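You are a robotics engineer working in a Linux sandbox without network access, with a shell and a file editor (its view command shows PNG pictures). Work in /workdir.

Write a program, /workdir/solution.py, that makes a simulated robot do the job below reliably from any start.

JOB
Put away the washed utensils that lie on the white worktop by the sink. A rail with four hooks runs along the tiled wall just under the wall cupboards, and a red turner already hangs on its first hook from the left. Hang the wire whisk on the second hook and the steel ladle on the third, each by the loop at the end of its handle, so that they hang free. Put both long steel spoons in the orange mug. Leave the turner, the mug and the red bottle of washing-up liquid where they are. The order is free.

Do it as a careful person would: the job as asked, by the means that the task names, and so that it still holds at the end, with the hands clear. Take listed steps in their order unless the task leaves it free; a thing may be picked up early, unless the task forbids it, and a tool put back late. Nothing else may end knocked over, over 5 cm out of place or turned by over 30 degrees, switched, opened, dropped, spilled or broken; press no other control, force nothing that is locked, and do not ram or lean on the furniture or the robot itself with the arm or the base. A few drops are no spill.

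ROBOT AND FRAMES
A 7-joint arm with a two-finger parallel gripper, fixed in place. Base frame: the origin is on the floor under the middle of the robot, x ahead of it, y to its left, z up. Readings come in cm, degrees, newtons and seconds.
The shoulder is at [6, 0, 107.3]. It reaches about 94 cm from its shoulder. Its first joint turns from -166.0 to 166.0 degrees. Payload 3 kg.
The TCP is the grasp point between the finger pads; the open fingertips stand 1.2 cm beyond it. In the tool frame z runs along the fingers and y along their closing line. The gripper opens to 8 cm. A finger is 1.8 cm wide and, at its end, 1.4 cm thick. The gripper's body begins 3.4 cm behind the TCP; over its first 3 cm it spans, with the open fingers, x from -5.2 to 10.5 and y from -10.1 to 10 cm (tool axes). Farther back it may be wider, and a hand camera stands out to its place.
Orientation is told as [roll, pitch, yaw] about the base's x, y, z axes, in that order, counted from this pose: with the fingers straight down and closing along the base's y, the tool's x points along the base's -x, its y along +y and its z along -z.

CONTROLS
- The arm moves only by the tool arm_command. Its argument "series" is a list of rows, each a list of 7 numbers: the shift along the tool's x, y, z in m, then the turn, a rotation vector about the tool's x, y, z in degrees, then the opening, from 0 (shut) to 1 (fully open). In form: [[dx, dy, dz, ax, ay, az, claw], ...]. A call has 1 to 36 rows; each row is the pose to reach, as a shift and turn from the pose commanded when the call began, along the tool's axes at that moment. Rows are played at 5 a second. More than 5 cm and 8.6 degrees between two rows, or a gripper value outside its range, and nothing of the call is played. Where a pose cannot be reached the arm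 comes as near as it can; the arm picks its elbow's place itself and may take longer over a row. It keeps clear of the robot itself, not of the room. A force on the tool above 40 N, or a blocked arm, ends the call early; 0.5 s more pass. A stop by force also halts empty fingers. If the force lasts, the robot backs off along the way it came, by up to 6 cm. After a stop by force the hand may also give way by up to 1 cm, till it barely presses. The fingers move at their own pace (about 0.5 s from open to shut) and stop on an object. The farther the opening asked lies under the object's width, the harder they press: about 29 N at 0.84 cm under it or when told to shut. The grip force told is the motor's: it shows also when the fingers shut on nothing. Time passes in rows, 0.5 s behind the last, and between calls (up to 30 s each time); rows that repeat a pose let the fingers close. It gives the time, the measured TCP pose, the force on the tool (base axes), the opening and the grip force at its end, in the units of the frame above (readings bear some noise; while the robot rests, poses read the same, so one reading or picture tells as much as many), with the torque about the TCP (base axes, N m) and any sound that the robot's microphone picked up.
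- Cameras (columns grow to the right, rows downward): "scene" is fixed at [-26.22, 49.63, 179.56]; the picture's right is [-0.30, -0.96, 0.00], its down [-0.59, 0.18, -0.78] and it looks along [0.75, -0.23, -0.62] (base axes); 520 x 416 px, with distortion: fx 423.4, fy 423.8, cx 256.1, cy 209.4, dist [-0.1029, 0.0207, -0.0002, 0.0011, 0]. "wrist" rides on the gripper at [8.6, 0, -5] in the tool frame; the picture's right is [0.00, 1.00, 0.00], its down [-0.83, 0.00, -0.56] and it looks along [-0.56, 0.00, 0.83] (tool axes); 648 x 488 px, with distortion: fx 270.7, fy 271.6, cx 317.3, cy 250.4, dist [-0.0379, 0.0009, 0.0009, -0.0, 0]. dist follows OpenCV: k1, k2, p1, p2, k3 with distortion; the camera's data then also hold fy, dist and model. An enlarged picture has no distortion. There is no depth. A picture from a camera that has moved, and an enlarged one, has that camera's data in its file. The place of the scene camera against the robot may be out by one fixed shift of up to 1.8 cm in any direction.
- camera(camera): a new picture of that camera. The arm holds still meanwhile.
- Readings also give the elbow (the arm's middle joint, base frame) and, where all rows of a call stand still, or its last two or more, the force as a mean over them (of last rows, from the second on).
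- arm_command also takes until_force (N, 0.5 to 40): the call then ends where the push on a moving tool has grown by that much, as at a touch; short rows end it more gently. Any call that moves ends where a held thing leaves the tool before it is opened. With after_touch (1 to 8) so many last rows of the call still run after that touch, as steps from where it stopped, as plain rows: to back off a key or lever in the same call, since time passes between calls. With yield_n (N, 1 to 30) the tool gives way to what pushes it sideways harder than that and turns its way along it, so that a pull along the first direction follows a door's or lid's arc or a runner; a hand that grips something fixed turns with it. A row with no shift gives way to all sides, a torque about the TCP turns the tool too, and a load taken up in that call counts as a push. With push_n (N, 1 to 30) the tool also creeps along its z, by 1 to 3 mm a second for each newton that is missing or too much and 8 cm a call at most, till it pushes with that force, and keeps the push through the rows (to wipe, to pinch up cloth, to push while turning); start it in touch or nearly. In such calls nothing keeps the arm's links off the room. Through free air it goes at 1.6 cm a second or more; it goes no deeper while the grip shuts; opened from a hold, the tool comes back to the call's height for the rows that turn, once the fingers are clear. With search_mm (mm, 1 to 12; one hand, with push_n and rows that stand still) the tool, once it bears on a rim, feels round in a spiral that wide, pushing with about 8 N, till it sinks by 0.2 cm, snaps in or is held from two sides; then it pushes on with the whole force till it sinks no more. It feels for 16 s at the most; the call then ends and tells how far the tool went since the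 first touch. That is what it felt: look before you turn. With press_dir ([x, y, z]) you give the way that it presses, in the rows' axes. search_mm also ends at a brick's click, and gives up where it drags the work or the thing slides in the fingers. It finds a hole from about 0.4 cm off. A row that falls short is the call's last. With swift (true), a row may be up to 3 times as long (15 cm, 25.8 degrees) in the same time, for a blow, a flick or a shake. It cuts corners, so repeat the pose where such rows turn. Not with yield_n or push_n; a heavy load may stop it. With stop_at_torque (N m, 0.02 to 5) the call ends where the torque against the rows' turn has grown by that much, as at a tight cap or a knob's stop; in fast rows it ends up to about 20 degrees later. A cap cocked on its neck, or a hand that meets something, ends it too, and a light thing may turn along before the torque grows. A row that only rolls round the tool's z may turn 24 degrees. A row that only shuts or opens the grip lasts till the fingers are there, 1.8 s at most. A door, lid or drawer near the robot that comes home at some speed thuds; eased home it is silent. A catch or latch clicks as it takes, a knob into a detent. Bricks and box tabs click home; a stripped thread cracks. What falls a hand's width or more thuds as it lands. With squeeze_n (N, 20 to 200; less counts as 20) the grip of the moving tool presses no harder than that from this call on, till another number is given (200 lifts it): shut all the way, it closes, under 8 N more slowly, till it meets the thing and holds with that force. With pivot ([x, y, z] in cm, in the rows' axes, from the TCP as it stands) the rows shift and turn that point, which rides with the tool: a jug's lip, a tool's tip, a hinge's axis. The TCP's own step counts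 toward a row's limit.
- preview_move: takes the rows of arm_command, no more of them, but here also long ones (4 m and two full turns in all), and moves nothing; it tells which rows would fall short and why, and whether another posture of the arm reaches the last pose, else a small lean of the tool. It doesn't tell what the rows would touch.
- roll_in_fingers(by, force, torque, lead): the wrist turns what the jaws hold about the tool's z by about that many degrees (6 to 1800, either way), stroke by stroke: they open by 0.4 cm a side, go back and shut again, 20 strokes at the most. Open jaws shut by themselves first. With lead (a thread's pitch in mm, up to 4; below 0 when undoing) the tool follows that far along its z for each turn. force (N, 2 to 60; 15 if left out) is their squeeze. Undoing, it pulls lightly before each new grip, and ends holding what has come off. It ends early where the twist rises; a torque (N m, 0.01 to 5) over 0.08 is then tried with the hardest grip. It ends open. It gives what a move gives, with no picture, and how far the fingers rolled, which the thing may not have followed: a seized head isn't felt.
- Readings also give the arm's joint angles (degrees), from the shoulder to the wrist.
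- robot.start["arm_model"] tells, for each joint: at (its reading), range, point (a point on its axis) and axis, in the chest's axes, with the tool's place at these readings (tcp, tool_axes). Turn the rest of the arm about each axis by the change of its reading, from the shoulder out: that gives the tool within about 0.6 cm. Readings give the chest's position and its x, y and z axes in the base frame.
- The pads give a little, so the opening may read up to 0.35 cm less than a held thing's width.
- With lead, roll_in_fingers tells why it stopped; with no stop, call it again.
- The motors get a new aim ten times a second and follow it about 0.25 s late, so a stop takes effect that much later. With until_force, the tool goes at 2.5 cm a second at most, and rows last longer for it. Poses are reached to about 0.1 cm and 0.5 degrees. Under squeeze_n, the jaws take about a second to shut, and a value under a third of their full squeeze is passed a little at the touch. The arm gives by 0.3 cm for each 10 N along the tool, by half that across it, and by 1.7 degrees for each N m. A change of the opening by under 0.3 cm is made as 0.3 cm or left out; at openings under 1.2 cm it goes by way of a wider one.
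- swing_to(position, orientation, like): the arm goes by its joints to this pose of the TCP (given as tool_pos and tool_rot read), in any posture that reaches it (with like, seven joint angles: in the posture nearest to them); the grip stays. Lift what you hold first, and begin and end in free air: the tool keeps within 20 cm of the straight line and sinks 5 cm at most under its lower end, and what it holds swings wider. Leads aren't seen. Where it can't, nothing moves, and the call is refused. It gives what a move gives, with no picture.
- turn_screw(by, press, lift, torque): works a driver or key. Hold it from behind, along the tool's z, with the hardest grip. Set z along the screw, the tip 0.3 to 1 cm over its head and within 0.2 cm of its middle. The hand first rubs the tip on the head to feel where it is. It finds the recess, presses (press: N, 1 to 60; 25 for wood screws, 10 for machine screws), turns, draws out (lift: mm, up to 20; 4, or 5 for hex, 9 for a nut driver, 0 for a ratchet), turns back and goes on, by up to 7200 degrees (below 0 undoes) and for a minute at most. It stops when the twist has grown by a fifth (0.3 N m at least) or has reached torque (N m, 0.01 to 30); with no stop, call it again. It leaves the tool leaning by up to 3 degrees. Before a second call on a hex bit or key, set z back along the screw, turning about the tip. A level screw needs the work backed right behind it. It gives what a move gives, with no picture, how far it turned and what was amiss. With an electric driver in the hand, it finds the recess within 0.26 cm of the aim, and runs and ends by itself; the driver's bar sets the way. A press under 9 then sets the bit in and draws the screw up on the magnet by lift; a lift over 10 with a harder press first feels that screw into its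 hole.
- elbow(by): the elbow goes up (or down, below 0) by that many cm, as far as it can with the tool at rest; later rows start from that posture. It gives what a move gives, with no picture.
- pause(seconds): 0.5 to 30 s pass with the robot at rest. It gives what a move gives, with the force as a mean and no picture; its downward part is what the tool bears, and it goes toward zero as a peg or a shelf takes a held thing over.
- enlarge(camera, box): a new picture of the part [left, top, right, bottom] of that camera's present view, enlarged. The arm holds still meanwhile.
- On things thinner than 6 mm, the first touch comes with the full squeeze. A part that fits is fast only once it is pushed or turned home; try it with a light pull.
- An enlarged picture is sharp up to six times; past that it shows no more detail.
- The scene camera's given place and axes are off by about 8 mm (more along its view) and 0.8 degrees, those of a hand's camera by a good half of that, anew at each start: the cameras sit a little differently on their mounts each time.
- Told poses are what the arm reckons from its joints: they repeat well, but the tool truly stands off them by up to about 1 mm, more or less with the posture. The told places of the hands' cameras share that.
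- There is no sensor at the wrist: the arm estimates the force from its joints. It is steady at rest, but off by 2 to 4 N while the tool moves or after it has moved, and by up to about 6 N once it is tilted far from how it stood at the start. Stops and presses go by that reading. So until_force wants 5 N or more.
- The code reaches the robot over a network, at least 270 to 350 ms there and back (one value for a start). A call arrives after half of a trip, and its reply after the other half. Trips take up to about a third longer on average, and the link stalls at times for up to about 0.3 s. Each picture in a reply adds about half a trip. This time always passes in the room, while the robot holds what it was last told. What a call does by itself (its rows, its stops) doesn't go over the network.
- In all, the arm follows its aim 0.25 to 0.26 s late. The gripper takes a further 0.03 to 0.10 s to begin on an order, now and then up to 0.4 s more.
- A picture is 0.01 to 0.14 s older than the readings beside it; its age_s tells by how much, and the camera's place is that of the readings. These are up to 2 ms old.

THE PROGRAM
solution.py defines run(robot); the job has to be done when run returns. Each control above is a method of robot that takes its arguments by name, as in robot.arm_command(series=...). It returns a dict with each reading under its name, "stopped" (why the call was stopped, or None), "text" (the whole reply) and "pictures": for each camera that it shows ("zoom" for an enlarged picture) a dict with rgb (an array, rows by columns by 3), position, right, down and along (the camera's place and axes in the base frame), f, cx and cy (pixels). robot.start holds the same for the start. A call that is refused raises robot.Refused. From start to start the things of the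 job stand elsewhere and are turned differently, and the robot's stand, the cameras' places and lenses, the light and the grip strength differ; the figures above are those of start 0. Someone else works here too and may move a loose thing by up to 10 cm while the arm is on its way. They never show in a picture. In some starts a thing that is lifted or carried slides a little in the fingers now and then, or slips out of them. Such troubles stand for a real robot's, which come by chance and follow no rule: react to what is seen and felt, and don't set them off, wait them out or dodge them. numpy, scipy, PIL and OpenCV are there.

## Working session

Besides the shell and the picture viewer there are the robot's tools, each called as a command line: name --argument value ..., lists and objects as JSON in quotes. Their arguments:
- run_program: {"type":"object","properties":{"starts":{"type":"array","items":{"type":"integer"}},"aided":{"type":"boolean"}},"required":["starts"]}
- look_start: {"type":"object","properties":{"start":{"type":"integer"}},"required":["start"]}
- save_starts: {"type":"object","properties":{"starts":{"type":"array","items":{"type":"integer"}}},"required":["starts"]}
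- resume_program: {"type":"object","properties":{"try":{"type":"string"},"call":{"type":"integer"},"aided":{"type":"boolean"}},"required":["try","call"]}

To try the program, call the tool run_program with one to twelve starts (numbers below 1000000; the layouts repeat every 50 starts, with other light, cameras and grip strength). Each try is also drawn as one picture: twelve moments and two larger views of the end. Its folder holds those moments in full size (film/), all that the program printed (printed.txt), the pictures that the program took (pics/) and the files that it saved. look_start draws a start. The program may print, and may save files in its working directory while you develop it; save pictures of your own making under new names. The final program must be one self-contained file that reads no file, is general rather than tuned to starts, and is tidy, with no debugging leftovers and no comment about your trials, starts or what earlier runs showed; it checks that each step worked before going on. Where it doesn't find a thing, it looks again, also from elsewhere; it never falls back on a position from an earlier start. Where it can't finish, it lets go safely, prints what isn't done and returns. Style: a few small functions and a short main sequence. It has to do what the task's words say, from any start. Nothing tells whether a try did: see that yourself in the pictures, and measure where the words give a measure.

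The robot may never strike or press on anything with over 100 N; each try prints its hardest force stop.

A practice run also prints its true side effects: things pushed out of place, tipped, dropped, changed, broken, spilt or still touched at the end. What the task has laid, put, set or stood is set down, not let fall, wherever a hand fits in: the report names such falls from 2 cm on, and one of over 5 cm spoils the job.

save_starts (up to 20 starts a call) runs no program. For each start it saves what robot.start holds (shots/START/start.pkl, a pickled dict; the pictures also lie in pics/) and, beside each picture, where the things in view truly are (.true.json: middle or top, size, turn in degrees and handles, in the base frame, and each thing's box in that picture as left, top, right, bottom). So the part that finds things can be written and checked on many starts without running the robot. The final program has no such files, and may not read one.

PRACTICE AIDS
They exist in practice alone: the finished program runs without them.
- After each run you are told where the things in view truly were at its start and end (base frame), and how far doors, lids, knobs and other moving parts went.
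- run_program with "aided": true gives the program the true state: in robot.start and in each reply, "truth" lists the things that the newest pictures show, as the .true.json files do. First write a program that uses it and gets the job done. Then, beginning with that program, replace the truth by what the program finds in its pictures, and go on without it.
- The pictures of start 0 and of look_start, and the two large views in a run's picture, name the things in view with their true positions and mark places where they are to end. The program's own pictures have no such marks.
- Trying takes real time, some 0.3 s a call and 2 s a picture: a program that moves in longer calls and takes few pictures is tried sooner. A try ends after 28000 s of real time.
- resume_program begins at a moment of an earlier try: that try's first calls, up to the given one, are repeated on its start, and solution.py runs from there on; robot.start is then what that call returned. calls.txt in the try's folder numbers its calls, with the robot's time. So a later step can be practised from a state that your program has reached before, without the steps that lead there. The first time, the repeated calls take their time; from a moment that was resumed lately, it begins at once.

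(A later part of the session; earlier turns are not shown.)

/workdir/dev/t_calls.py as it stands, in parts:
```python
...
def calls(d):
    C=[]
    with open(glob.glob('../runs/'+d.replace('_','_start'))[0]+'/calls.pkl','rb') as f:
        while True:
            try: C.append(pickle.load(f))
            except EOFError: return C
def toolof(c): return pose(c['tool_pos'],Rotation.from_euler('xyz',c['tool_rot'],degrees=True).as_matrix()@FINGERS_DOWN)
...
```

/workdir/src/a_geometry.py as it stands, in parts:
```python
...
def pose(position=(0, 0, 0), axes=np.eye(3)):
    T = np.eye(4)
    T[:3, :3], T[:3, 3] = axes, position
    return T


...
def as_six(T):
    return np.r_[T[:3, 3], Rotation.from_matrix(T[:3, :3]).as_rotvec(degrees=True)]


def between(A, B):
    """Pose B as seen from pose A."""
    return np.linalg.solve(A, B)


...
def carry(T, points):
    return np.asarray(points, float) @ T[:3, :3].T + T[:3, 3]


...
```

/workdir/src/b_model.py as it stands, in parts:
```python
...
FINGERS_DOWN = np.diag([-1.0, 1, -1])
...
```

run_program --starts '[63,71,74,75,78,80,82,84,86,88]' --aided true

```text
start 63: the program ran to its end; ended at 1062 s after 554 calls; force stops 0; side effects: none; picture: runs/040_start63/film.png
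truly, at the start (base frame, cm): long spoon middle [61.4, -0.1, 91.2], turned 135.0 degrees; mug middle [65.9, -12.5, 95.6], turned -127.0 degrees; whisk middle [37.5, 33.2, 93.7], turned -135.0 degrees; second utensil rail hook top [54.1, 68.2, 142.5], turned -45.0 degrees; ladle middle [45.3, 25.5, 95.4], turned -135.0 degrees; long spoon middle [57.9, 6.3, 91.2], turned 132.0 degrees
truly, at the end (base frame, cm): long spoon middle [68.2, -14.3, 100.0], turned 23.0 degrees; mug middle [65.9, -12.5, 95.6], turned -127.0 degrees; whisk middle [52.9, 68.0, 128.3], turned -39.0 degrees; ladle middle [62.8, 60.4, 127.5], turned 112.0 degrees; long spoon middle [66.9, -14.2, 99.8], turned 23.0 degrees; purifier temperature dial middle [80.5, -10.7, 122.5], turned to -0.0 degrees (shut 0.0, open 120.0); purifier full cup key middle [86.7, -15.8, 122.0], slid to -0.0 (shut 0.0, open 0.2); hot water unlock key middle [86.7, -15.8, 119.0], slid to -0.0 (shut 0.0, open 0.2); purifier half cup key middle [86.7, -15.8, 125.0], slid to -0.0 (shut 0.0, open 0.2); food waste dryer stop key middle [78.0, 9.5, 98.0], slid to -0.0 (shut 0.0, open 0.2); waste dryer lid middle [84.0, 19.0, 113.8], turned to -0.0 degrees (shut 0.0, open 95.0)
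truly, parts that move: waste dryer lid turns from 0 (shut) to 95 (open) degrees: -0 at the start, -0 to -0 on the way, -0 at the end; food waste dryer start key slides from 0 (shut) to 2 (open) mm: -0 at the start, -0 to -0 on the way, -0 at the end; purifier temperature dial turns from 0 (shut) to 120 (open) degrees: -0 at the start, -0 to -0 on the way, -0 at the end; purifier half cup key slides from 0 (shut) to 2 (open) mm: -0 at the start, -0 to -0 on the way, -0 at the end; purifier full cup key slides from 0 (shut) to 2 (open) mm: -0 at the start, -0 to -0 on the way, -0 at the end; hot water unlock key slides from 0 (shut) to 2 (open) mm: -0 at the start, -0 to -0 on the way, -0 at the end; food waste dryer stop key slides from 0 (shut) to 2 (open) mm: -0 at the start, -0 to -0 on the way, -0 at the end; tap spout turns from 0 (shut) to 60 (open) degrees: 0 at the start, 0 to 0 on the way, 0 at the end
Trouble: the arm stopped: the held thing left the tool; the commanded pose is now the measured one
Trouble: the arm stopped: stopped in row 3: the held thing left the tool; the commanded pose is now the measured one
Trouble: the arm stopped: the held thing left the tool; the commanded pose is now the measured one
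All is put away.

start 71: the program ran to its end; ended at 861 s after 438 calls; force stops 0; side effects: none; picture: runs/040_start71/film.png
truly, at the start (base frame, cm): long spoon middle [61.6, 3.5, 91.2], turned -53.0 degrees; mug middle [66.2, -11.9, 95.6], turned 74.0 degrees; whisk middle [37.5, 33.2, 93.7], turned -135.0 degrees; second utensil rail hook top [54.1, 68.2, 142.5], turned -45.0 degrees; ladle middle [45.3, 25.5, 95.4], turned -135.0 degrees; third utensil rail hook top [61.2, 61.2, 142.5], turned -45.0 degrees; long spoon middle [65.4, 29.7, 91.2], turned 138.0 degrees
truly, at the end (base frame, cm): long spoon middle [66.4, -16.9, 99.8], turned 17.0 degrees; mug middle [66.2, -11.8, 95.6], turned 74.0 degrees; whisk middle [52.9, 68.0, 128.3], turned -39.0 degrees; second utensil rail hook top [54.1, 68.2, 142.5], turned -45.0 degrees; ladle middle [62.7, 60.1, 127.5], turned 119.0 degrees; third utensil rail hook top [61.2, 61.2, 142.5], turned -45.0 degrees; long spoon middle [66.5, -16.7, 100.7], turned 17.0 degrees; purifier temperature dial middle [80.5, -10.7, 122.5], turned to -0.0 degrees (shut 0.0, open 120.0); purifier full cup key middle [86.7, -15.8, 122.0], slid to -0.0 (shut 0.0, open 0.2); hot water unlock key middle [86.7, -15.8, 119.0], slid to -0.0 (shut 0.0, open 0.2); purifier half cup key middle [86.7, -15.8, 125.0], slid to -0.0 (shut 0.0, open 0.2); food waste dryer stop key middle [78.0, 9.4, 98.0], slid to -0.0 (shut 0.0, open 0.2); food waste dryer start key middle [74.5, 13.0, 98.0], slid to -0.0 (shut 0.0, open 0.2); waste dryer lid middle [84.0, 18.9, 113.8], turned to -0.0 degrees (shut 0.0, open 95.0)
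truly, parts that move: waste dryer lid turns from 0 (shut) to 95 (open) degrees: -0 at the start, -0 to -0 on the way, -0 at the end; food waste dryer start key slides from 0 (shut) to 2 (open) mm: -0 at the start, -0 to -0 on the way, -0 at the end; purifier temperature dial turns from 0 (shut) to 120 (open) degrees: -0 at the start, -0 to -0 on the way, -0 at the end; purifier half cup key slides from 0 (shut) to 2 (open) mm: -0 at the start, -0 to -0 on the way, -0 at the end; purifier full cup key slides from 0 (shut) to 2 (open) mm: -0 at the start, -0 to -0 on the way, -0 at the end; hot water unlock key slides from 0 (shut) to 2 (open) mm: -0 at the start, -0 to -0 on the way, -0 at the end; food waste dryer stop key slides from 0 (shut) to 2 (open) mm: -0 at the start, -0 to -0 on the way, -0 at the end; tap spout turns from 0 (shut) to 60 (open) degrees: 0 at the start, 0 to 0 on the way, 0 at the end
Trouble: the ladle is no longer where it was seen
Trouble: the arm stopped: stopped in row 6: the held thing left the tool; the commanded pose is now the measured one
All is put away.

start 74: the program ran to its end; ended at 775 s after 397 calls; force stops 1, the hardest at 40 N; side effects: none; picture: runs/040_start74/film.png
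truly, at the start (base frame, cm): long spoon middle [48.8, 42.4, 91.2], turned -133.0 degrees; mug middle [68.7, 58.1, 95.6], turned 168.0 degrees; whisk middle [20.0, 58.4, 93.7], turned 91.0 degrees; ladle middle [29.0, 55.0, 95.4], turned -90.0 degrees; long spoon middle [49.7, 58.3, 91.2], turned 86.0 degrees
truly, at the end (base frame, cm): long spoon middle [72.4, 54.6, 100.5], turned 57.0 degrees; mug middle [68.7, 58.1, 95.6], turned 168.0 degrees; whisk middle [4.3, 91.0, 128.3], turned 7.0 degrees; ladle middle [13.2, 91.9, 127.5], turned 13.0 degrees; long spoon middle [70.9, 54.5, 99.7], turned 14.0 degrees; purifier temperature dial middle [79.5, 54.4, 122.5], turned to -0.0 degrees (shut 0.0, open 120.0); waste dryer lid middle [61.0, 77.8, 113.8], turned to -0.0 degrees (shut 0.0, open 95.0); food waste dryer stop key middle [63.5, 66.8, 98.0], slid to -0.0 (shut 0.0, open 0.2); food waste dryer start key middle [58.5, 66.8, 98.0], slid to -0.0 (shut 0.0, open 0.2); hot water unlock key middle [87.5, 55.1, 119.0], slid to -0.0 (shut 0.0, open 0.2); purifier full cup key middle [87.5, 55.1, 122.0], slid to -0.0 (shut 0.0, open 0.2); purifier half cup key middle [87.5, 55.1, 125.0], slid to -0.0 (shut 0.0, open 0.2); food waste dryer middle [61.0, 78.0, 101.0], turned 0.0 degrees; steel rice bowl middle [57.5, 74.0, 156.6], turned -1.0 degrees; washing-up liquid middle [43.0, 88.0, 102.2], turned 0.0 degrees
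truly, parts that move: waste dryer lid turns from 0 (shut) to 95 (open) degrees: -0 at the start, -0 to -0 on the way, -0 at the end; purifier temperature dial turns from 0 (shut) to 120 (open) degrees: -0 at the start, -0 to -0 on the way, -0 at the end; purifier half cup key slides from 0 (shut) to 2 (open) mm: -0 at the start, -0 to -0 on the way, -0 at the end; purifier full cup key slides from 0 (shut) to 2 (open) mm: -0 at the start, -0 to -0 on the way, -0 at the end; hot water unlock key slides from 0 (shut) to 2 (open) mm: -0 at the start, -0 to -0 on the way, -0 at the end; food waste dryer start key slides from 0 (shut) to 2 (open) mm: -0 at the start, -0 to -0 on the way, -0 at the end; food waste dryer stop key slides from 0 (shut) to 2 (open) mm: -0 at the start, -0 to -0 on the way, -0 at the end; tap spout turns from 0 (shut) to 60 (open) degrees: 0 at the start, 0 to 0 on the way, 0 at the end
Trouble: the whisk is no longer where it was seen
Trouble: the arm stopped: the force on the tool passed its limit at 40 N (the readings are from after the stop); the commanded pose is now the measured one
All is put away.

start 75: the program ran to its end; ended at 2189 s after 1105 calls; force stops 1, the hardest at 40 N; side effects: none; picture: runs/040_start75/film.png
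truly, at the start (base frame, cm): long spoon middle [44.9, -28.9, 91.2], turned -179.0 degrees; mug middle [46.5, -51.4, 95.6], turned -25.0 degrees; whisk middle [50.0, 2.0, 93.7], turned 180.0 degrees; ladle middle [50.0, -9.0, 95.4], turned 180.0 degrees; long spoon middle [47.0, -23.4, 91.2], turned -180.0 degrees
truly, at the end (base frame, cm): long spoon middle [42.5, -52.8, 100.0], turned -9.0 degrees; mug middle [46.5, -51.4, 95.6], turned -25.0 degrees; whisk middle [85.4, 15.7, 128.3], turned -84.0 degrees; ladle middle [86.7, 3.4, 127.4], turned 80.0 degrees; long spoon middle [43.9, -53.9, 100.0], turned -7.0 degrees; purifier temperature dial middle [49.4, -59.5, 122.5], turned to -0.0 degrees (shut 0.0, open 120.0); hot water unlock key middle [50.1, -67.5, 119.0], slid to -0.0 (shut 0.0, open 0.2); purifier full cup key middle [50.1, -67.5, 122.0], slid to -0.0 (shut 0.0, open 0.2); purifier half cup key middle [50.1, -67.5, 125.0], slid to -0.0 (shut 0.0, open 0.2); food waste dryer stop key middle [61.8, -43.5, 98.0], slid to -0.0 (shut 0.0, open 0.2); food waste dryer start key middle [61.8, -38.5, 98.0], slid to -0.0 (shut 0.0, open 0.2); waste dryer lid middle [72.8, -41.0, 113.8], turned to -0.0 degrees (shut 0.0, open 95.0); food waste dryer middle [73.0, -41.0, 101.0], turned -90.0 degrees
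truly, parts that move: tap spout turns from 0 (shut) to 60 (open) degrees: 0 at the start, 0 to 0 on the way, 0 at the end; waste dryer lid turns from 0 (shut) to 95 (open) degrees: -0 at the start, -0 to -0 on the way, -0 at the end; food waste dryer start key slides from 0 (shut) to 2 (open) mm: -0 at the start, -0 to -0 on the way, -0 at the end; food waste dryer stop key slides from 0 (shut) to 2 (open) mm: -0 at the start, -0 to -0 on the way, -0 at the end; purifier temperature dial turns from 0 (shut) to 120 (open) degrees: -0 at the start, -0 to -0 on the way, -0 at the end; purifier half cup key slides from 0 (shut) to 2 (open) mm: -0 at the start, -0 to -0 on the way, -0 at the end; purifier full cup key slides from 0 (shut) to 2 (open) mm: -0 at the start, -0 to -0 on the way, -0 at the end; hot water unlock key slides from 0 (shut) to 2 (open) mm: -0 at the start, -0 to -0 on the way, -0 at the end
Trouble: the arm can't get there
Trouble: the arm stopped: short of its aim
Trouble: the arm stopped: short of its aim
Trouble: the arm stopped: short of its aim
Trouble: the arm stopped: the held thing left the tool; the commanded pose is now the measured one
Trouble: the arm stopped: stopped in row 3: the held thing left the tool; the commanded pose is now the measured one
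Trouble: the arm stopped: stopped in row 4: the held thing left the tool; the commanded pose is now the measured one
Trouble: the arm stopped: short of its aim
Trouble: the arm stopped: stopped in row 4: the held thing left the tool; the commanded pose is now the measured one
All is put away.

start 78: the program ran to its end; ended at 573 s after 314 calls; force stops 0; side effects: none; picture: runs/040_start78/film.png
truly, at the start (base frame, cm): long spoon middle [45.3, -40.3, 91.2], turned -176.0 degrees; mug middle [51.1, -75.0, 95.6], turned -6.0 degrees; whisk middle [60.4, -9.4, 93.7], turned 179.0 degrees; ladle middle [60.0, -24.0, 95.4], turned 180.0 degrees; long spoon middle [61.7, -39.8, 91.2], turned -34.0 degrees
truly, at the end (base frame, cm): long spoon middle [47.2, -77.6, 100.0], turned -30.0 degrees; mug middle [51.1, -75.0, 95.6], turned -5.0 degrees; whisk middle [95.4, 0.6, 128.3], turned -84.0 degrees; ladle middle [96.9, -8.2, 127.5], turned -76.0 degrees; long spoon middle [46.4, -76.3, 99.9], turned -34.0 degrees; purifier temperature dial middle [59.4, -74.5, 122.5], turned to -0.0 degrees (shut 0.0, open 120.0); purifier full cup key middle [60.1, -82.5, 122.0], slid to -0.0 (shut 0.0, open 0.2); hot water unlock key middle [60.1, -82.5, 119.0], slid to -0.0 (shut 0.0, open 0.2); purifier half cup key middle [60.1, -82.5, 125.0], slid to -0.0 (shut 0.0, open 0.2); food waste dryer stop key middle [71.8, -58.5, 98.0], slid to -0.0 (shut 0.0, open 0.2); food waste dryer start key middle [71.8, -53.5, 98.0], slid to -0.0 (shut 0.0, open 0.2); waste dryer lid middle [82.8, -56.0, 113.8], turned to -0.0 degrees (shut 0.0, open 95.0); food waste dryer middle [83.0, -56.0, 101.0], turned -90.0 degrees
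truly, parts that move: waste dryer lid turns from 0 (shut) to 95 (open) degrees: -0 at the start, -0 to -0 on the way, -0 at the end; food waste dryer start key slides from 0 (shut) to 2 (open) mm: -0 at the start, -0 to -0 on the way, -0 at the end; purifier temperature dial turns from 0 (shut) to 120 (open) degrees: -0 at the start, -0 to -0 on the way, -0 at the end; purifier half cup key slides from 0 (shut) to 2 (open) mm: -0 at the start, -0 to -0 on the way, -0 at the end; purifier full cup key slides from 0 (shut) to 2 (open) mm: -0 at the start, -0 to -0 on the way, -0 at the end; hot water unlock key slides from 0 (shut) to 2 (open) mm: -0 at the start, -0 to -0 on the way, -0 at the end; food waste dryer stop key slides from 0 (shut) to 2 (open) mm: -0 at the start, -0 to -0 on the way, -0 at the end; tap spout turns from 0 (shut) to 60 (open) degrees: 0 at the start, 0 to 0 on the way, 0 at the end
All is put away.

start 80: the program ran to its end; ended at 574 s after 308 calls; force stops 0; side effects: none; picture: runs/040_start80/film.png
truly, at the start (base frame, cm): long spoon middle [59.6, -8.2, 91.2], turned -38.0 degrees; mug middle [72.7, -19.8, 95.6], turned -78.0 degrees; whisk middle [37.5, 26.2, 93.7], turned -135.0 degrees; ladle middle [45.3, 18.4, 95.4], turned -135.0 degrees; third utensil rail hook top [61.2, 54.1, 142.5], turned -45.0 degrees; long spoon middle [62.1, 17.9, 91.2], turned 106.0 degrees
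truly, at the end (base frame, cm): long spoon middle [72.9, -21.3, 100.1], turned 14.0 degrees; mug middle [72.7, -19.7, 95.6], turned -78.0 degrees; whisk middle [52.8, 60.9, 128.3], turned -40.0 degrees; ladle middle [62.7, 53.2, 127.5], turned 117.0 degrees; long spoon middle [71.9, -20.8, 100.0], turned 14.0 degrees; purifier temperature dial middle [80.6, -17.7, 122.5], turned to -0.0 degrees (shut 0.0, open 120.0); hot water unlock key middle [86.7, -22.9, 119.0], slid to -0.0 (shut 0.0, open 0.2); purifier full cup key middle [86.7, -22.9, 122.0], slid to -0.0 (shut 0.0, open 0.2); purifier half cup key middle [86.7, -22.9, 125.0], slid to -0.0 (shut 0.0, open 0.2); food waste dryer stop key middle [78.0, 2.4, 98.0], slid to -0.0 (shut 0.0, open 0.2); food waste dryer start key middle [74.5, 5.9, 98.0], slid to -0.0 (shut 0.0, open 0.2); waste dryer lid middle [84.0, 11.9, 113.8], turned to -0.0 degrees (shut 0.0, open 95.0); food waste dryer middle [84.1, 12.0, 101.0], turned -45.0 degrees
truly, parts that move: waste dryer lid turns from 0 (shut) to 95 (open) degrees: -0 at the start, -0 to -0 on the way, -0 at the end; food waste dryer start key slides from 0 (shut) to 2 (open) mm: -0 at the start, -0 to -0 on the way, -0 at the end; purifier temperature dial turns from 0 (shut) to 120 (open) degrees: -0 at the start, -0 to -0 on the way, -0 at the end; food waste dryer stop key slides from 0 (shut) to 2 (open) mm: -0 at the start, -0 to -0 on the way, -0 at the end; purifier half cup key slides from 0 (shut) to 2 (open) mm: -0 at the start, -0 to -0 on the way, -0 at the end; purifier full cup key slides from 0 (shut) to 2 (open) mm: -0 at the start, -0 to -0 on the way, -0 at the end; hot water unlock key slides from 0 (shut) to 2 (open) mm: -0 at the start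, -0 to -0 on the way, -0 at the end; tap spout turns from 0 (shut) to 60 (open) degrees: 0 at the start, 0 to 0 on the way, 0 at the end
All is put away.

start 82: the program ran to its end; ended at 543 s after 279 calls; force stops 1, the hardest at 40 N; side effects: none; picture: runs/040_start82/film.png
truly, at the start (base frame, cm): long spoon middle [42.9, 5.6, 91.2], turned 37.0 degrees; mug middle [61.2, -15.6, 95.6], turned -59.0 degrees; whisk middle [28.4, 34.0, 93.7], turned 31.0 degrees; ladle middle [38.2, 25.5, 95.4], turned -135.0 degrees; third utensil rail hook top [54.1, 61.2, 142.5], turned -45.0 degrees; long spoon middle [46.3, 13.1, 91.2], turned -135.0 degrees
truly, at the end (base frame, cm): long spoon middle [62.0, -16.0, 100.1], turned 43.0 degrees; mug middle [61.2, -15.6, 95.6], turned -59.0 degrees; whisk middle [45.8, 67.9, 128.3], turned -39.0 degrees; ladle middle [55.6, 60.1, 127.5], turned 119.0 degrees; long spoon middle [62.8, -16.5, 100.2], turned 44.0 degrees; purifier temperature dial middle [73.5, -10.7, 122.5], turned to -0.0 degrees (shut 0.0, open 120.0); purifier full cup key middle [79.7, -15.8, 122.0], slid to -0.0 (shut 0.0, open 0.2); hot water unlock key middle [79.7, -15.8, 119.0], slid to -0.0 (shut 0.0, open 0.2); purifier half cup key middle [79.7, -15.8, 125.0], slid to -0.0 (shut 0.0, open 0.2); food waste dryer stop key middle [71.0, 9.4, 98.0], slid to -0.0 (shut 0.0, open 0.2); food waste dryer start key middle [67.4, 13.0, 98.0], slid to -0.0 (shut 0.0, open 0.2); waste dryer lid middle [76.9, 18.9, 113.8], turned to -0.0 degrees (shut 0.0, open 95.0); food waste dryer middle [77.1, 19.1, 101.0], turned -45.0 degrees
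truly, parts that move: purifier temperature dial turns from 0 (shut) to 120 (open) degrees: -0 at the start, -0 to -0 on the way, -0 at the end; waste dryer lid turns from 0 (shut) to 95 (open) degrees: -0 at the start, -0 to -0 on the way, -0 at the end; food waste dryer start key slides from 0 (shut) to 2 (open) mm: -0 at the start, -0 to -0 on the way, -0 at the end; purifier half cup key slides from 0 (shut) to 2 (open) mm: -0 at the start, -0 to -0 on the way, -0 at the end; purifier full cup key slides from 0 (shut) to 2 (open) mm: -0 at the start, -0 to -0 on the way, -0 at the end; hot water unlock key slides from 0 (shut) to 2 (open) mm: -0 at the start, -0 to -0 on the way, -0 at the end; food waste dryer stop key slides from 0 (shut) to 2 (open) mm: -0 at the start, -0 to -0 on the way, -0 at the end; tap spout turns from 0 (shut) to 60 (open) degrees: 0 at the start, 0 to 0 on the way, 0 at the end
All is put away.

start 84: the program ran to its end; ended at 1246 s after 603 calls; force stops 0; side effects: none; picture: runs/040_start84/film.png
truly, at the start (base frame, cm): long spoon middle [57.5, 23.6, 91.2], turned -56.0 degrees; mug middle [65.5, -9.7, 95.6], turned 177.0 degrees; whisk middle [33.9, 36.8, 93.7], turned -135.0 degrees; second utensil rail hook top [50.6, 71.8, 142.5], turned -45.0 degrees; ladle middle [46.5, 30.6, 95.4], turned -148.0 degrees; third utensil rail hook top [57.6, 64.7, 142.5], turned -45.0 degrees; long spoon middle [46.9, 3.4, 91.2], turned 35.0 degrees
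truly, at the end (base frame, cm): long spoon middle [70.1, -11.6, 99.9], turned 52.0 degrees; mug middle [65.5, -9.7, 95.6], turned 177.0 degrees; whisk middle [49.3, 71.5, 128.3], turned -39.0 degrees; second utensil rail hook top [50.6, 71.8, 142.5], turned -45.0 degrees; ladle middle [32.0, 55.0, 86.7], turned 14.0 degrees; third utensil rail hook top [57.6, 64.7, 142.5], turned -45.0 degrees; long spoon middle [70.2, -11.1, 100.6], turned 54.0 degrees; purifier temperature dial middle [77.0, -7.1, 122.5], turned to -0.0 degrees (shut 0.0, open 120.0); purifier full cup key middle [83.2, -12.3, 122.0], slid to -0.0 (shut 0.0, open 0.2); hot water unlock key middle [83.2, -12.3, 119.0], slid to -0.0 (shut 0.0, open 0.2); purifier half cup key middle [83.2, -12.3, 125.0], slid to -0.0 (shut 0.0, open 0.2); food waste dryer stop key middle [74.5, 13.0, 98.0], slid to -0.0 (shut 0.0, open 0.2); food waste dryer start key middle [71.0, 16.5, 98.0], slid to -0.0 (shut 0.0, open 0.2); waste dryer lid middle [80.5, 22.5, 113.8], turned to -0.0 degrees (shut 0.0, open 95.0); food waste dryer middle [80.6, 22.6, 101.0], turned -45.0 degrees
truly, parts that move: tap spout turns from 0 (shut) to 60 (open) degrees: 0 at the start, 0 to 0 on the way, 0 at the end; purifier temperature dial turns from 0 (shut) to 120 (open) degrees: -0 at the start, -0 to -0 on the way, -0 at the end; waste dryer lid turns from 0 (shut) to 95 (open) degrees: -0 at the start, -0 to -0 on the way, -0 at the end; food waste dryer start key slides from 0 (shut) to 2 (open) mm: -0 at the start, -0 to -0 on the way, -0 at the end; food waste dryer stop key slides from 0 (shut) to 2 (open) mm: -0 at the start, -0 to -0 on the way, -0 at the end; purifier half cup key slides from 0 (shut) to 2 (open) mm: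 -0 at the start, -0 to -0 on the way, -0 at the end; purifier full cup key slides from 0 (shut) to 2 (open) mm: -0 at the start, -0 to -0 on the way, -0 at the end; hot water unlock key slides from 0 (shut) to 2 (open) mm: -0 at the start, -0 to -0 on the way, -0 at the end
Trouble: the hand met something on its way
Trouble: the arm stopped: the held thing left the tool; the commanded pose is now the measured one
Not put away: ladle

start 86: the program ran to its end; ended at 676 s after 338 calls; force stops 0; side effects: none; picture: runs/040_start86/film.png
truly, at the start (base frame, cm): long spoon middle [34.6, 22.0, 91.2], turned -135.0 degrees; mug middle [24.9, 17.6, 95.6], turned 128.0 degrees; whisk middle [21.4, 51.8, 93.7], turned -140.0 degrees; ladle middle [24.0, 39.6, 95.4], turned -135.0 degrees; third utensil rail hook top [40.0, 75.3, 142.5], turned -45.0 degrees; long spoon middle [37.4, 29.9, 91.2], turned 33.0 degrees
truly, at the end (base frame, cm): long spoon middle [22.7, 16.0, 99.8], turned -84.0 degrees; mug middle [24.9, 17.6, 95.6], turned 128.0 degrees; whisk middle [31.7, 82.1, 128.3], turned -38.0 degrees; ladle middle [41.5, 74.3, 127.5], turned 119.0 degrees; long spoon middle [23.0, 16.2, 100.8], turned -84.0 degrees; food waste dryer start key middle [53.3, 27.1, 98.0], slid to -0.0 (shut 0.0, open 0.2); purifier temperature dial middle [59.3, 3.5, 122.5], turned to -0.0 degrees (shut 0.0, open 120.0); food waste dryer stop key middle [56.8, 23.6, 98.0], slid to -0.0 (shut 0.0, open 0.2); waste dryer lid middle [62.8, 33.1, 113.8], turned to -0.0 degrees (shut 0.0, open 95.0); food waste dryer middle [62.9, 33.2, 101.0], turned -45.0 degrees; purifier full cup key middle [65.5, -1.7, 122.0], slid to -0.0 (shut 0.0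, open 0.2); hot water unlock key middle [65.5, -1.7, 119.0], slid to -0.0 (shut 0.0, open 0.2); purifier half cup key middle [65.5, -1.7, 125.0], slid to -0.0 (shut 0.0, open 0.2)
truly, parts that move: purifier temperature dial turns from 0 (shut) to 120 (open) degrees: -0 at the start, -0 to -0 on the way, -0 at the end; purifier half cup key slides from 0 (shut) to 2 (open) mm: -0 at the start, -0 to -0 on the way, -0 at the end; purifier full cup key slides from 0 (shut) to 2 (open) mm: -0 at the start, -0 to -0 on the way, -0 at the end; hot water unlock key slides from 0 (shut) to 2 (open) mm: -0 at the start, -0 to -0 on the way, -0 at the end; food waste dryer stop key slides from 0 (shut) to 2 (open) mm: -0 at the start, -0 to -0 on the way, -0 at the end; food waste dryer start key slides from 0 (shut) to 2 (open) mm: -0 at the start, -0 to -0 on the way, -0 at the end; waste dryer lid turns from 0 (shut) to 95 (open) degrees: -0 at the start, -0 to -0 on the way, -0 at the end; tap spout turns from 0 (shut) to 60 (open) degrees: 0 at the start, 0 to 0 on the way, 0 at the end
Trouble: the arm stopped: short of its aim
Trouble: the arm stopped: short of its aim
All is put away.

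start 88: the program ran to its end; ended at 580 s after 314 calls; force stops 0; side effects: none; picture: runs/040_start88/film.png
truly, at the start (base frame, cm): long spoon middle [36.3, 10.7, 91.2], turned -173.0 degrees; mug middle [55.1, -8.8, 95.6], turned -137.0 degrees; whisk middle [19.4, 36.4, 93.7], turned -139.0 degrees; ladle middle [31.1, 32.5, 95.4], turned -135.0 degrees; long spoon middle [45.6, 24.2, 91.2], turned -142.0 degrees; fourth kitchen wall cupboard cupboard door middle [48.3, 29.8, 188.1], turned to 0.0 degrees (shut 0.0, open 94.0)
truly, at the end (base frame, cm): long spoon middle [56.9, -10.6, 100.4], turned 36.0 degrees; mug middle [55.1, -8.8, 95.6], turned -137.0 degrees; whisk middle [38.7, 75.0, 128.3], turned -40.0 degrees; ladle middle [48.6, 67.2, 127.5], turned 119.0 degrees; long spoon middle [57.8, -10.6, 99.9], turned 35.0 degrees; purifier temperature dial middle [66.4, -3.6, 122.5], turned to -0.0 degrees (shut 0.0, open 120.0); food waste dryer stop key middle [63.9, 16.5, 98.0], slid to -0.0 (shut 0.0, open 0.2); food waste dryer start key middle [60.4, 20.0, 98.0], slid to -0.0 (shut 0.0, open 0.2); waste dryer lid middle [69.8, 26.0, 113.8], turned to -0.0 degrees (shut 0.0, open 95.0); food waste dryer middle [70.0, 26.2, 101.0], turned -45.0 degrees
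truly, parts that move: fourth kitchen wall cupboard cupboard door turns from 0 (shut) to 94 (open) degrees: 0 at the start, 0 to 0 on the way, 0 at the end; waste dryer lid turns from 0 (shut) to 95 (open) degrees: -0 at the start, -0 to -0 on the way, -0 at the end; food waste dryer start key slides from 0 (shut) to 2 (open) mm: -0 at the start, -0 to -0 on the way, -0 at the end; food waste dryer stop key slides from 0 (shut) to 2 (open) mm: -0 at the start, -0 to -0 on the way, -0 at the end; purifier temperature dial turns from 0 (shut) to 120 (open) degrees: -0 at the start, -0 to -0 on the way, -0 at the end; purifier full cup key slides from 0 (shut) to 2 (open) mm: -0 at the start, -0 to -0 on the way, -0 at the end; hot water unlock key slides from 0 (shut) to 2 (open) mm: -0 at the start, -0 to -0 on the way, -0 at the end; tap spout turns from 0 (shut) to 60 (open) degrees: 0 at the start, 0 to 0 on the way, 0 at the end
All is put away.
```

```bash
cd /workdir; grep -v "spot\|TRUE moved" runs/040_start84/log.txt | cut -c1-175 | sed -n 1,70p
```

```text
[0/5] kitchen 0.60 0.43 [50.55 71.67  0.    0.    0.   45.11]
[8/16] kitchen 1.28 0.72 [50.19 72.06  0.    0.    0.   45.12]
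[83/167] hook whisk 0.85 [ -0.13  -0.62 142.29] [6, 7]
[93/179] close whisk 0.94 [-0.22 -0.04 -0.02 -0.03 -0.    0.47] 0.00 8
[102/189] close whisk 0.59 [-0.03 -0.89 -0.    0.12  0.   -1.63] 0.00 10
[102/191] loop 0.51 [-22.58 -13.3   92.21] 17.46 [9, 11]
[118/208] close whisk 0.82 [ -0.31  -0.08  -0.23 -17.37   0.39  -1.41] 0.00 12
[123/212] FAILED the hand met something on its way
[205/339] hook whisk 0.89 [  0.23  -0.07 142.35] [18, 19]
[215/349] close whisk 0.89 [ 0.11  0.04  0.01 -0.03  0.    0.45] 0.00 20
[224/359] close whisk 0.58 [-0.04 -0.66 -0.    0.1   0.   -1.34] 0.00 22
[224/362] loop 0.56 [-22.44 -12.84  92.08] 17.50 [21, 23]
[240/378] close whisk 0.82 [ -0.02  -0.29  -0.01 -17.41  -0.01  -1.38] 0.00 24
[245/383] close whisk 0.66 [ -0.     0.08  -0.03 -17.51   0.01   0.03] 0.00 25
[249/386] down [ 0.01 -0.03 -0.04 -0.13  0.01  0.05] [0.1, 1.5, -2.2] None
[252/389] grip 2.03 20.30
[253/391]    TRUE in hand pick [-5.56  0.19 -1.74  1.96 -0.    1.44] 
[255/395] held whisk 0.74 [ 0.   -0.05  0.   -0.    0.   -0.26] 2.03 26
[255/395] bar 0.04 0.69
[255/396] plan 6 [array([-91., -28.,  19.]), array([-70., -75.,  12.])] [  80.92   14.86  -15.74   95.57 -131.23   80.37 -153.78]
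[272/419] held whisk 0.65 [ 0.    0.06  0.   -0.   -0.    0.36] 2.03 27
[272/419] bar 0.06 0.74
[277/429] hook again 0.68 [ 0.14 -0.15  0.12] [28, 29, 30]
[277/431] held whisk 1.06 [ 0.   -0.04 -0.   -0.    0.    0.07] 2.03 31
[277/431] bar 0.02 1.28
[283/436] lowered -0.10 [-1.42  0.09  0.97] [-0.4, 0.3, 1.3] None
[285/439] tug [-1.58  0.12  0.92] [2.1, 4.0, 0.8] stopped in row 6: the force on the tool changed by as much as was asked; the commanded pose now lies on the row's line, as fa
[290/444] swung [-4.0, -0.1, 3.1] None
[294/450]    TRUE in hand hang [-3.33 -4.39 -4.41  2.98 -2.01  0.04] [ 2.23 -4.58 -2.67  1.03 -2.01 -1.4 ]
[301/462] hangs whisk 0.74 32
[326/493] hook ladle 0.68 [  0.19 -10.05 142.44] [33, 34]
[347/535] close ladle 0.82 [ 0.31  0.45 -0.03  0.07 -0.    0.74] 0.00 35
[361/550] close ladle 0.66 [-0.   -0.38  0.   -0.08  0.   -0.87] 0.00 36
[365/554] down [-0.    0.03  0.03 -0.1   0.   -0.09] [-1.2, 0.6, -1.1] None
[368/557] grip 1.19 19.90
[369/560]    TRUE in hand pick [ 2.85 -0.16 -3.15  8.58 -0.08 -0.71] 
[371/563]    TRUE in hand pick [ 1.19 -0.13 -3.57  7.38 -0.04 -3.51] [-1.66  0.03 -0.42 -1.2   0.04 -2.8 ]
[371/565] held ladle 0.99 [  0.     0.01  -0.57   0.   -28.39   0.19] 1.19 37
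[371/571] plan 27 [array([ 81., -74.,  29.]), array([ 70., -74.,  34.])] [ 43.18  24.96  -4.56  71.95  81.79  87.89 109.09]
[398/622] STOP come_to_hook the held thing left the tool; the commanded pose is now the measured one [-2.5, 1.3, -0.2] [40.6 21.1 -1.5 84.9 56.9 78.3 46.1]
[398/622]    TRUE in hand come_to_hook [ -1.87 -11.67  15.19   3.82 -12.97  17.16] [ -3.06 -11.54  18.76  -3.56 -12.93  20.68]
[398/622] FAILED the arm stopped: the held thing left the tool; the commanded pose is now the measured one
[400/624]    TRUE in hand free_hand [ -9.35 -21.97  26.09 -10.52 -24.97  31.41] [ -7.48 -10.3   10.9  -14.34 -11.99  14.25]
[416/646] hangs whisk 0.76 38
[419/652] hangs ladle 0.16 39
[427/663] hangs ladle 0.09 40
[487/777] close first spoon 1.07 [ 0.12 -0.14  0.   -0.02 -0.    0.85] 0.00 45
[487/777] end 0.13 1.00
[492/785] close first spoon 0.76 [-0.    0.08 -0.   -0.01 -0.    0.37] 0.00 46
[492/785] end 0.02 0.00
[497/789] down [ 0.04 -0.03 -0.12  0.08 -0.   -0.22] [-4.3, -1.9, 3.6] None
[499/792] grip 0.78 20.10
[500/794]    TRUE in hand pick [-5.52  0.07  1.51] 
[502/799] held first spoon 1.15 [ 0.05 -0.02 -0.   -0.    0.   -0.04] 0.78 47
[502/800] mug plan (285, 15, 0) 6 [  11.85  -25.13  -11.97  140.2   -36.3    38.44 -126.49]
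[517/824] held first spoon 1.02 [ 0.1  -0.11 -0.    0.    0.    0.1 ] 0.78 48
[517/828] close mug 0.88 [ 0.21 -0.09  0.    0.    0.   -1.25] 0.00 49
[528/843]    TRUE in hand stand_in_mug [-5.09 -0.08  1.93] [ 0.43 -0.15  0.43]
[528/843] lowered 0 0.21 [-1.0, 0.1, 4.3] None 0.78
[530/846]    TRUE in hand stand_in_mug [-6.74  0.14  3.6 ] [-1.65  0.21  1.67]
[545/869] stands 1.12 -79.03 [-0.34 -0.18  0.3   0.    1.68 -0.69] 50
[549/875] close second spoon 0.80 [-0.6  -0.26 -0.01 -0.   -0.    0.06] 0.00 51
[549/875] end -0.35 1.00
[555/881] close second spoon 0.59 [-0.    0.02 -0.   -0.    0.    0.1 ] 0.00 52
[555/881] end 0.07 0.00
[559/885] down [-0.03 -0.02 -0.13  0.1   0.1  -0.02] [-1.3, 0.9, 2.6] None
[561/888] grip 0.75 20.60
[562/890]    TRUE in hand pick [-4.46 -0.08  1.41] 
[564/895] held second spoon 0.92 [ 0.08 -0.1   0.   -0.   -0.    0.07] 0.75 53
[564/896] mug plan (285, 24, 0) 1 [   5.86  -25.16   -6.4   140.84  -32.83   37.25 -128.69]
```

```bash
cd /workdir; grep -B4 "FAILED" runs/040_start75/log.txt | cut -c1-185; for s in 86 74 63; do echo == $s; grep -B3 "FAILED" runs/040_start$s/log.txt | cut -c1-185; done; grep -B2 -A2 STOP runs/040_start82/log.txt | cut -c1-200
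```

```text
[184/304] hangs whisk 0.81 19
[210/329] hook ladle 0.53 [ -0.34 -10.   142.53] [20, 21]
[228/350] close ladle 0.77 [ -0.29  -0.54  -0.02 -53.93   3.34   2.59] -54.00 22
[244/363] righted -54.00 [-1.0, 0.1, 1.3] None [ 0.05  0.05 -0.02]
[248/366] FAILED the arm can't get there
--
[380/563] held ladle 1.34 [  0.    -0.07   0.    -0.   -13.47  -0.1 ] 1.18 33
[380/564] plan 0 [array([ 89., -69.,  41.]), array([ 77., -68.,  41.])] [ -9.11  28.27  -4.36  73.81  92.88 102.34  98.4 ]
[389/585]    TRUE in hand come_to_hook [ 1.11 -0.11 -3.57  7.29 -0.04 -3.51] [-1.07 -0.03 -0.27 -0.93 -0.08 -1.86]
[413/629] held ladle 0.97 [  0.     0.19  -0.47   0.   -15.45   0.12] 1.18 34
[417/634] FAILED the arm stopped: short of its aim
--
[645/997] held ladle 1.36 [ -0.    -0.19  -0.01  -0.   -15.2   -0.16] 1.18 47
[645/998] plan 5 [array([ 90., -66.,  37.]), array([ 77., -68.,  41.])] [ -9.71  25.38  -3.61  76.27  90.59 102.39 103.31]
[650/1007]    TRUE in hand come_to_hook [ 1.14 -0.03 -3.51  7.36 -0.03 -3.51] [-1.03 -0.01 -0.17 -0.86 -0.07 -1.72]
[672/1047] held ladle 0.99 [  0.     0.16  -0.42  -0.   -13.25   0.45] 1.18 48
[675/1053] FAILED the arm stopped: short of its aim
--
[1035/1600] held ladle 1.35 [  0.    -0.16  -0.06   0.   -14.21  -0.24] 1.18 73
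[1035/1601] plan 5 [array([ 90., -66.,  37.]), array([ 77., -68.,  41.])] [-17.98  25.02   7.71  77.49  87.17  98.92 102.76]
[1039/1610]    TRUE in hand come_to_hook [ 1.1  -0.09 -3.51  7.25 -0.03 -3.49] [-1.09 -0.04 -0.16 -0.88  0.01 -1.77]
[1064/1656] held ladle 0.98 [  0.     0.16  -0.3   -0.   -14.53   0.3 ] 1.18 74
[1067/1663] FAILED the arm stopped: short of its aim
[1068/1665] lay down ladle [-22.  -26.   92.6   0.   -5.3   0. ]
[1097/1719] STOP lay_down the held thing left the tool; the commanded pose is now the measured one [1.5, 1.6, 0.5] [ -12.8   -3.7    0.6  122.4   -5.5   87.4 -190.2]
[1097/1719]    TRUE in hand lay_down [ 6.88  0.17  8.18 13.1   0.52  8.09] [ 5.79  0.25 11.7   5.86  0.55 11.58]
[1097/1719] FAILED the arm stopped: the held thing left the tool; the commanded pose is now the measured one
--
[1316/2021] down [-0.03 -0.03 -0.04 -0.21  0.1   0.2 ] [0.1, 0.4, 0.4] None
[1319/2025] grip 1.18 22.80
[1320/2028] STOP pick stopped in row 3: the held thing left the tool; the commanded pose is now the measured one [-1.0, -0.2, -0.3] [  23.5  -12.8  -40.3  151.7  -13.4   36.5 -181.7]
[1320/2028]    TRUE in hand pick [ 2.96 -0.13 -0.95  8.46 -0.02  1.99] 
[1320/2028] FAILED the arm stopped: stopped in row 3: the held thing left the tool; the commanded pose is now the measured one
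--
[1506/2265] grip 1.18 22.70
[1507/2268]    TRUE in hand pick [ 2.69 -0.13 -3.15  8.43  0.04 -0.81] 
[1509/2270] STOP pick stopped in row 4: the held thing left the tool; the commanded pose is now the measured one [-0.8, 0.7, -0.3] [  17.7  -21.6  -33.1  147.5  -15.1   49.4 -179.8]
[1509/2270]    TRUE in hand pick [ 3.84 -0.14  6.19  9.35  0.03  9.12] [ 1.15 -0.01  9.34  0.92 -0.01  9.93]
[1509/2270] FAILED the arm stopped: stopped in row 4: the held thing left the tool; the commanded pose is now the measured one
--
[1684/2512] plan 5 [array([ 90., -66.,  37.]), array([ 77., -68.,  41.])] [-11.39  24.76  -1.19  77.62  90.45 101.15 102.54]
[1689/2521]    TRUE in hand come_to_hook [ 1.5  -0.08 -3.61  7.74 -0.04 -2.93] [-0.66 -0.02 -0.19 -0.49 -0.01 -1.07]
[1690/2523]    TRUE in hand come_to_hook [ 1.19 -0.02 -3.62  7.33 -0.06 -3.53] [-0.31  0.06 -0.01 -0.41 -0.02 -0.6 ]
[1711/2562] held ladle 0.98 [ -0.     0.19  -0.35  -0.   -14.23   0.28] 1.18 113
[1715/2568] FAILED the arm stopped: short of its aim
--
[1932/2855] grip 1.18 23.00
[1934/2857]    TRUE in hand pick [ 2.67 -0.15 -3.03  8.38  0.01 -0.69] 
[1935/2859] STOP pick stopped in row 4: the held thing left the tool; the commanded pose is now the measured one [-0.5, 1.3, 0.9] [-135.8   33.5  122.1  145.9  -33.8   55.8 -169.1]
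[1935/2859]    TRUE in hand pick [ 4.02 -0.2   6.14  9.51 -0.04  9.08] [ 1.36 -0.05  9.17  1.13 -0.05  9.77]
[1935/2859] FAILED the arm stopped: stopped in row 4: the held thing left the tool; the commanded pose is now the measured one
== 86
[0/5] kitchen 0.63 0.37 [32.26 82.54  0.    0.    0.   45.11]
[7/11] FAILED the arm stopped: short of its aim
--
[187/336] tug [-1.85  0.25  0.97] [-7.9, 0.6, 0.6] stopped in row 5: the force on the tool changed by as much as was asked; the commanded pose now lies on the row's line, as far along a
[192/344] swung [-6.9, 1.1, 1.6] None
[197/349]    TRUE in hand hang [-1.82 -3.96 -2.97  4.14 -1.62  1.9 ] [ 1.21 -3.97 -0.99  0.5  -1.65 -0.64]
[199/352] FAILED the arm stopped: short of its aim
== 74
[114/161] loop 0.56 [-47.25 -15.75  92.04] 17.59 [8, 10]
[123/169] close whisk 0.67 [  0.09   0.32  -0.16 -17.66   0.33   1.03] 0.00 11
[128/175] close whisk 0.25 [ -0.    -0.01   0.   -17.52  -0.14  -0.91] 0.00 12
[128/175] FAILED the whisk is no longer where it was seen
--
[306/413] swung [-0.1, 3.0, 2.5] None
[311/418]    TRUE in hand hang [-2.76 -4.42 -4.12  2.86 -1.83  0.99] [ 2.2  -4.3  -2.07  0.84 -1.82 -1.04]
[317/426] STOP see_hanging the force on the tool passed its limit at 40 N (the readings are from after the stop); the [2.0, 2.6, -0.3] [ -51.2  -31.4  121.    77.1 -134.4   27.1 -112.2]
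[317/426] FAILED the arm stopped: the force on the tool passed its limit at 40 N (the readings are from after the stop); the commanded pose is now the measured one
== 63
[261/403] plan 2 [array([ 79., -66.,  44.]), array([ 77., -68.,  41.])] [36.72 28.31 -6.94 75.18 96.95 98.51 97.39]
[266/410] STOP come_to_hook the held thing left the tool; the commanded pose is now the measured one [0.5, -0.7, -0.1] [  49.4  -19.   -17.8  140.7   -3.9   56.9 -178.3]
[266/410]    TRUE in hand come_to_hook [ 3.07 -0.65 10.2   8.63 -1.08 12.98] [ 0.18 -0.45 13.06  0.21 -1.05 12.99]
[266/410] FAILED the arm stopped: the held thing left the tool; the commanded pose is now the measured one
--
[435/666]    TRUE in hand pick [ 3.07 -0.1  -2.92  8.56  0.02  0.03] 
[436/668] STOP pick stopped in row 3: the held thing left the tool; the commanded pose is now the measured one [-0.6, 1.1, -0.7] [  46.8  -14.1  -14.5  146.4   -4.4   44.7 -184. ]
[436/668]    TRUE in hand pick [ 3.23 -0.2   4.38  8.8  -0.02  7.34] [ 0.16 -0.1   7.31  0.24 -0.03  7.31]
[436/668] FAILED the arm stopped: stopped in row 3: the held thing left the tool; the commanded pose is now the measured one
--
[584/895] plan 2 [array([ 79., -66.,  44.]), array([ 77., -68.,  41.])] [23.71 28.48 11.63 75.23 88.75 93.02 97.35]
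[590/907] STOP come_to_hook the held thing left the tool; the commanded pose is now the measured one [0.7, 0.9, 0.1] [  17.7  -16.1   11.2  137.2   13.9   61.7 -157.8]
[590/907]    TRUE in hand come_to_hook [ 4.81 -0.09 10.25 10.77  0.03 12.3 ] [ 1.81  0.04 13.17  2.27  0.05 12.4 ]
[590/907] FAILED the arm stopped: the held thing left the tool; the commanded pose is now the measured one
[345/550] end -0.08 0.00
[350/554] down [ 0.07 -0.03 -0.15  0.11  0.    0.16] [0.5, -2.0, 4.0] None
[351/555] STOP close_on stopped in row 1: the force on the tool passed its limit at 40 N (the readings are from af [0.2, -0.8, 0.3] [ 34.1 -10.5  -8.7 156.1 -12.2  33.2  80.7]
[353/558] grip 0.76 42.80
[354/560]    TRUE in hand pick [-5.28  0.06  1.52] 
```

```bash
cd /workdir/dev; cat t_calls.py; cat > t_x.py <<'E'
from t_calls import *
def show(run,t0,t1):
    print(run)
    for c in calls(run):
        if t0<=c['time_s']<=t1:
            off=as_six(between(c['told'],toolof(c)if 0 else pose(c['tool_pos'],Rotation.from_euler('xyz',c['tool_rot'],degrees=True).as_matrix()@FINGERS_DOWN)))
            print('%.0f'%c['time_s'],c['who'],np.round(c['joint angles']),carry(c['base'],c['tool_pos']),'off',off,c['ft_force'],(c['stopped'] or '')[:40])
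show('040_75',405,419); show('040_86',0,8); show('040_86',192,200); show('040_74',306,320); show('040_84',118,124)
E
./py t_x.py; cd ..; grep -n "" runs/040_start75/calls.txt | awk -F'[ :]+' '1' | sed -n 1,3p | cut -c1-200
```

```text
from env import *
def calls(d):
    C=[]
    with open(glob.glob('../runs/'+d.replace('_','_start'))[0]+'/calls.pkl','rb') as f:
        while True:
            try: C.append(pickle.load(f))
            except EOFError: return C
def toolof(c): return pose(c['tool_pos'],Rotation.from_euler('xyz',c['tool_rot'],degrees=True).as_matrix()@FINGERS_DOWN)
if __name__=='__main__':
  d,t0,t1,nm=sys.argv[1],float(sys.argv[2]),float(sys.argv[3]),sys.argv[4]
  np.set_printoptions(precision=1)
  for c in calls(d):
    if t0<=c['time_s']<=t1:
        T=toolof(c); K=c['base']@T; Ti=np.linalg.inv(T)
        ts=[np.r_[carry(Ti,t['centre']),carry(Ti,t['handles'][0]) if t.get('handles') else []] for t in c.get('truth',[]) if nm in t['name'] and 'centre' in t]
        print(c['time_s'],c['who'],'at',K[:3,3],'up',K[2,:3],'w %.2f'%c['gripper_width'],c['grip_force'],c['ft_force'],np.array2string(min(ts,key=lambda p:np.linalg.norm(p[:3])),precision=2) if ts else '',(c['stopped'] or '')[:50])
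040_75
405 come_to_hook [-12.  -0. -20. 120.  68. 113.  43.] [-34.84 -19.18 119.85] off [ 0.04 -0.02  0.02 -0.06 -0.08 -0.12] [1.0, -3.3, -2.7] 
407 come_to_hook [-12.   1. -20. 119.  71. 116.  54.] [-34.42 -19.54 120.8 ] off [ 0.02 -0.03  0.02 -0.   -0.   -0.23] [1.7, -3.3, -1.7] 
408 come_to_hook [-13.   2. -20. 118.  74. 118.  65.] [-34.   -19.97 121.74] off [-0.02 -0.    0.02  0.15  0.02 -0.23] [0.8, -3.1, -1.7] 
410 come_to_hook [-13.   3. -21. 117.  76. 120.  77.] [-33.61 -20.46 122.7 ] off [-0.04  0.03  0.01  0.19  0.02 -0.03] [0.2, -3.4, -1.3] 
413 come_to_hook [-10.  28.  -3.  74.  93. 102.  98.] [-11.59  -7.64 130.71] off [-0.02  0.04  0.04  0.11  0.09 -0.04] [1.1, -2.3, -1.4] 
417 thread_ladle [-11.  54.  -4.  27.  84. 108. 117.] [ -8.16  -8.53 130.59] off [ 1.13 -2.68 -3.39 -0.08  0.04  0.13] [1.7, -3.1, -0.7] 
418 free_hand [-11.  54.  -4.  27.  84. 108. 117.] [ -8.17  -8.51 130.61] off [ 0.02 -0.02  0.02 -0.01 -0.03 -0.02] [1.7, -3.1, -0.9] 
040_86
3 free_hand [ 85. -15.   9.  66.   3. 128.  95.] [-56.65 -12.54 149.47] off [-0.  0. -0. -0.  0.  0.] [-0.1, -0.1, -0.1] 
5 free_hand [ 85. -15.   9.  66.   3. 128.  95.] [-56.65 -12.54 149.47] off [-0.  0. -0. -0.  0.  0.] [-0.2, 0.2, 0.0] 
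7 free_hand [ 89.   8.  14.  23.  -4. 149. 100.] [-56.63 -12.57 153.99] off [-0.03 -0.    3.48 -0.    0.    0.  ] [-2.6, 2.1, 0.1] 
8 free_hand [ 89.   8.  14.  24.  -4. 149. 100.] [-56.63 -12.56 153.98] off [ 0.01  0.    0.01 -0.    0.    0.  ] [-2.1, 0.9, 0.5] 
040_86
192 hang [  82.   37.   -0.   68. -128.   82. -108.] [ -4.53  -4.84 133.95] off [-0.07  0.06  0.04  0.11 -0.12 -0.16] [-6.9, 1.1, 1.6] 
197 hang [  82.   37.   -0.   68. -127.   82. -108.] [ -4.5   -4.84 133.96] off [-0.06  0.04  0.07  0.01 -0.27 -0.02] [-6.6, 0.5, 0.7] 
199 hang [  85.   34.    0.   76. -127.   89. -106.] [ -8.25  -2.41 131.71] off [ 0.36  0.47  1.1  -0.18 -0.43 -0.19] [2.1, 14.4, 19.0] 
200 free_hand [  85.   34.    0.   76. -126.   89. -106.] [ -8.25  -2.38 131.7 ] off [ 0.01 -0.01 -0.02 -0.    0.   -0.  ] [1.3, 14.2, 20.1] 
040_74
306 hang [ -66.  -55.  131.   48. -117.   53.  -97.] [ -5.21  -5.13 136.6 ] off [-0.22 -0.03 -0.    0.07 -0.32 -0.14] [-0.1, 3.0, 2.5] 
311 hang [ -66.  -55.  131.   48. -117.   53.  -97.] [ -5.21  -5.17 136.59] off [-0.26 -0.04  0.01 -0.13 -0.32 -0.14] [0.1, 3.3, 2.3] 
313 hang [ -54.  -49.  129.   69. -122.   63.  -90.] [ -8.46  -2.51 132.31] off [-0.2  -0.04  0.01 -0.09 -0.18 -0.14] [-0.3, 1.5, 1.3] 
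315 see_hanging [ -51.  -41.  122.   74. -128.   42. -100.] [ -9.62  -7.3  135.34] off [-0.04 -0.05  0.02  0.21  0.09  0.05] [1.1, 1.6, 2.0] 
317 see_hanging [ -51.  -31.  121.   77. -134.   27. -112.] [-12.18 -10.36 136.58] off [ 1.88  0.28  0.3  -2.18 -0.68  1.6 ] [2.0, 2.6, -0.3] the force on the tool passed its limit a
318 free_hand [ -51.  -31.  121.   77. -135.   27. -112.] [-12.2  -10.29 136.64] off [ 0.05  0.08 -0.02 -0.11  0.15  0.17] [2.3, 2.0, 0.1] 
040_84
118 come_over [ 100.  -21.  -54.  141.   -4.   37. -176.] [-32.14 -16.7  105.08] off [ 0.01  0.01 -0.01  0.22 -0.13 -0.19] [-3.6, -0.4, -1.2] 
123 close_on [ 107.  -13.  -59.  146.    5.   26. -179.] [-32.63 -14.77  98.58] off [ 0.61  0.03 -1.54 -0.69  0.13  0.02] [-0.6, 1.9, 1.3] stopped in row 16: the force on the tool
124 free_hand [ 107.  -13.  -59.  146.    5.   26. -180.] [-32.65 -14.75  98.62] off [-0.01 -0.03 -0.04  0.45 -0.05 -0.19] [-0.2, 0.4, 2.2] 
1:1 0.2 s camera
2:2 3.1 s arm_command
3:3 5.1 s swing_to
```

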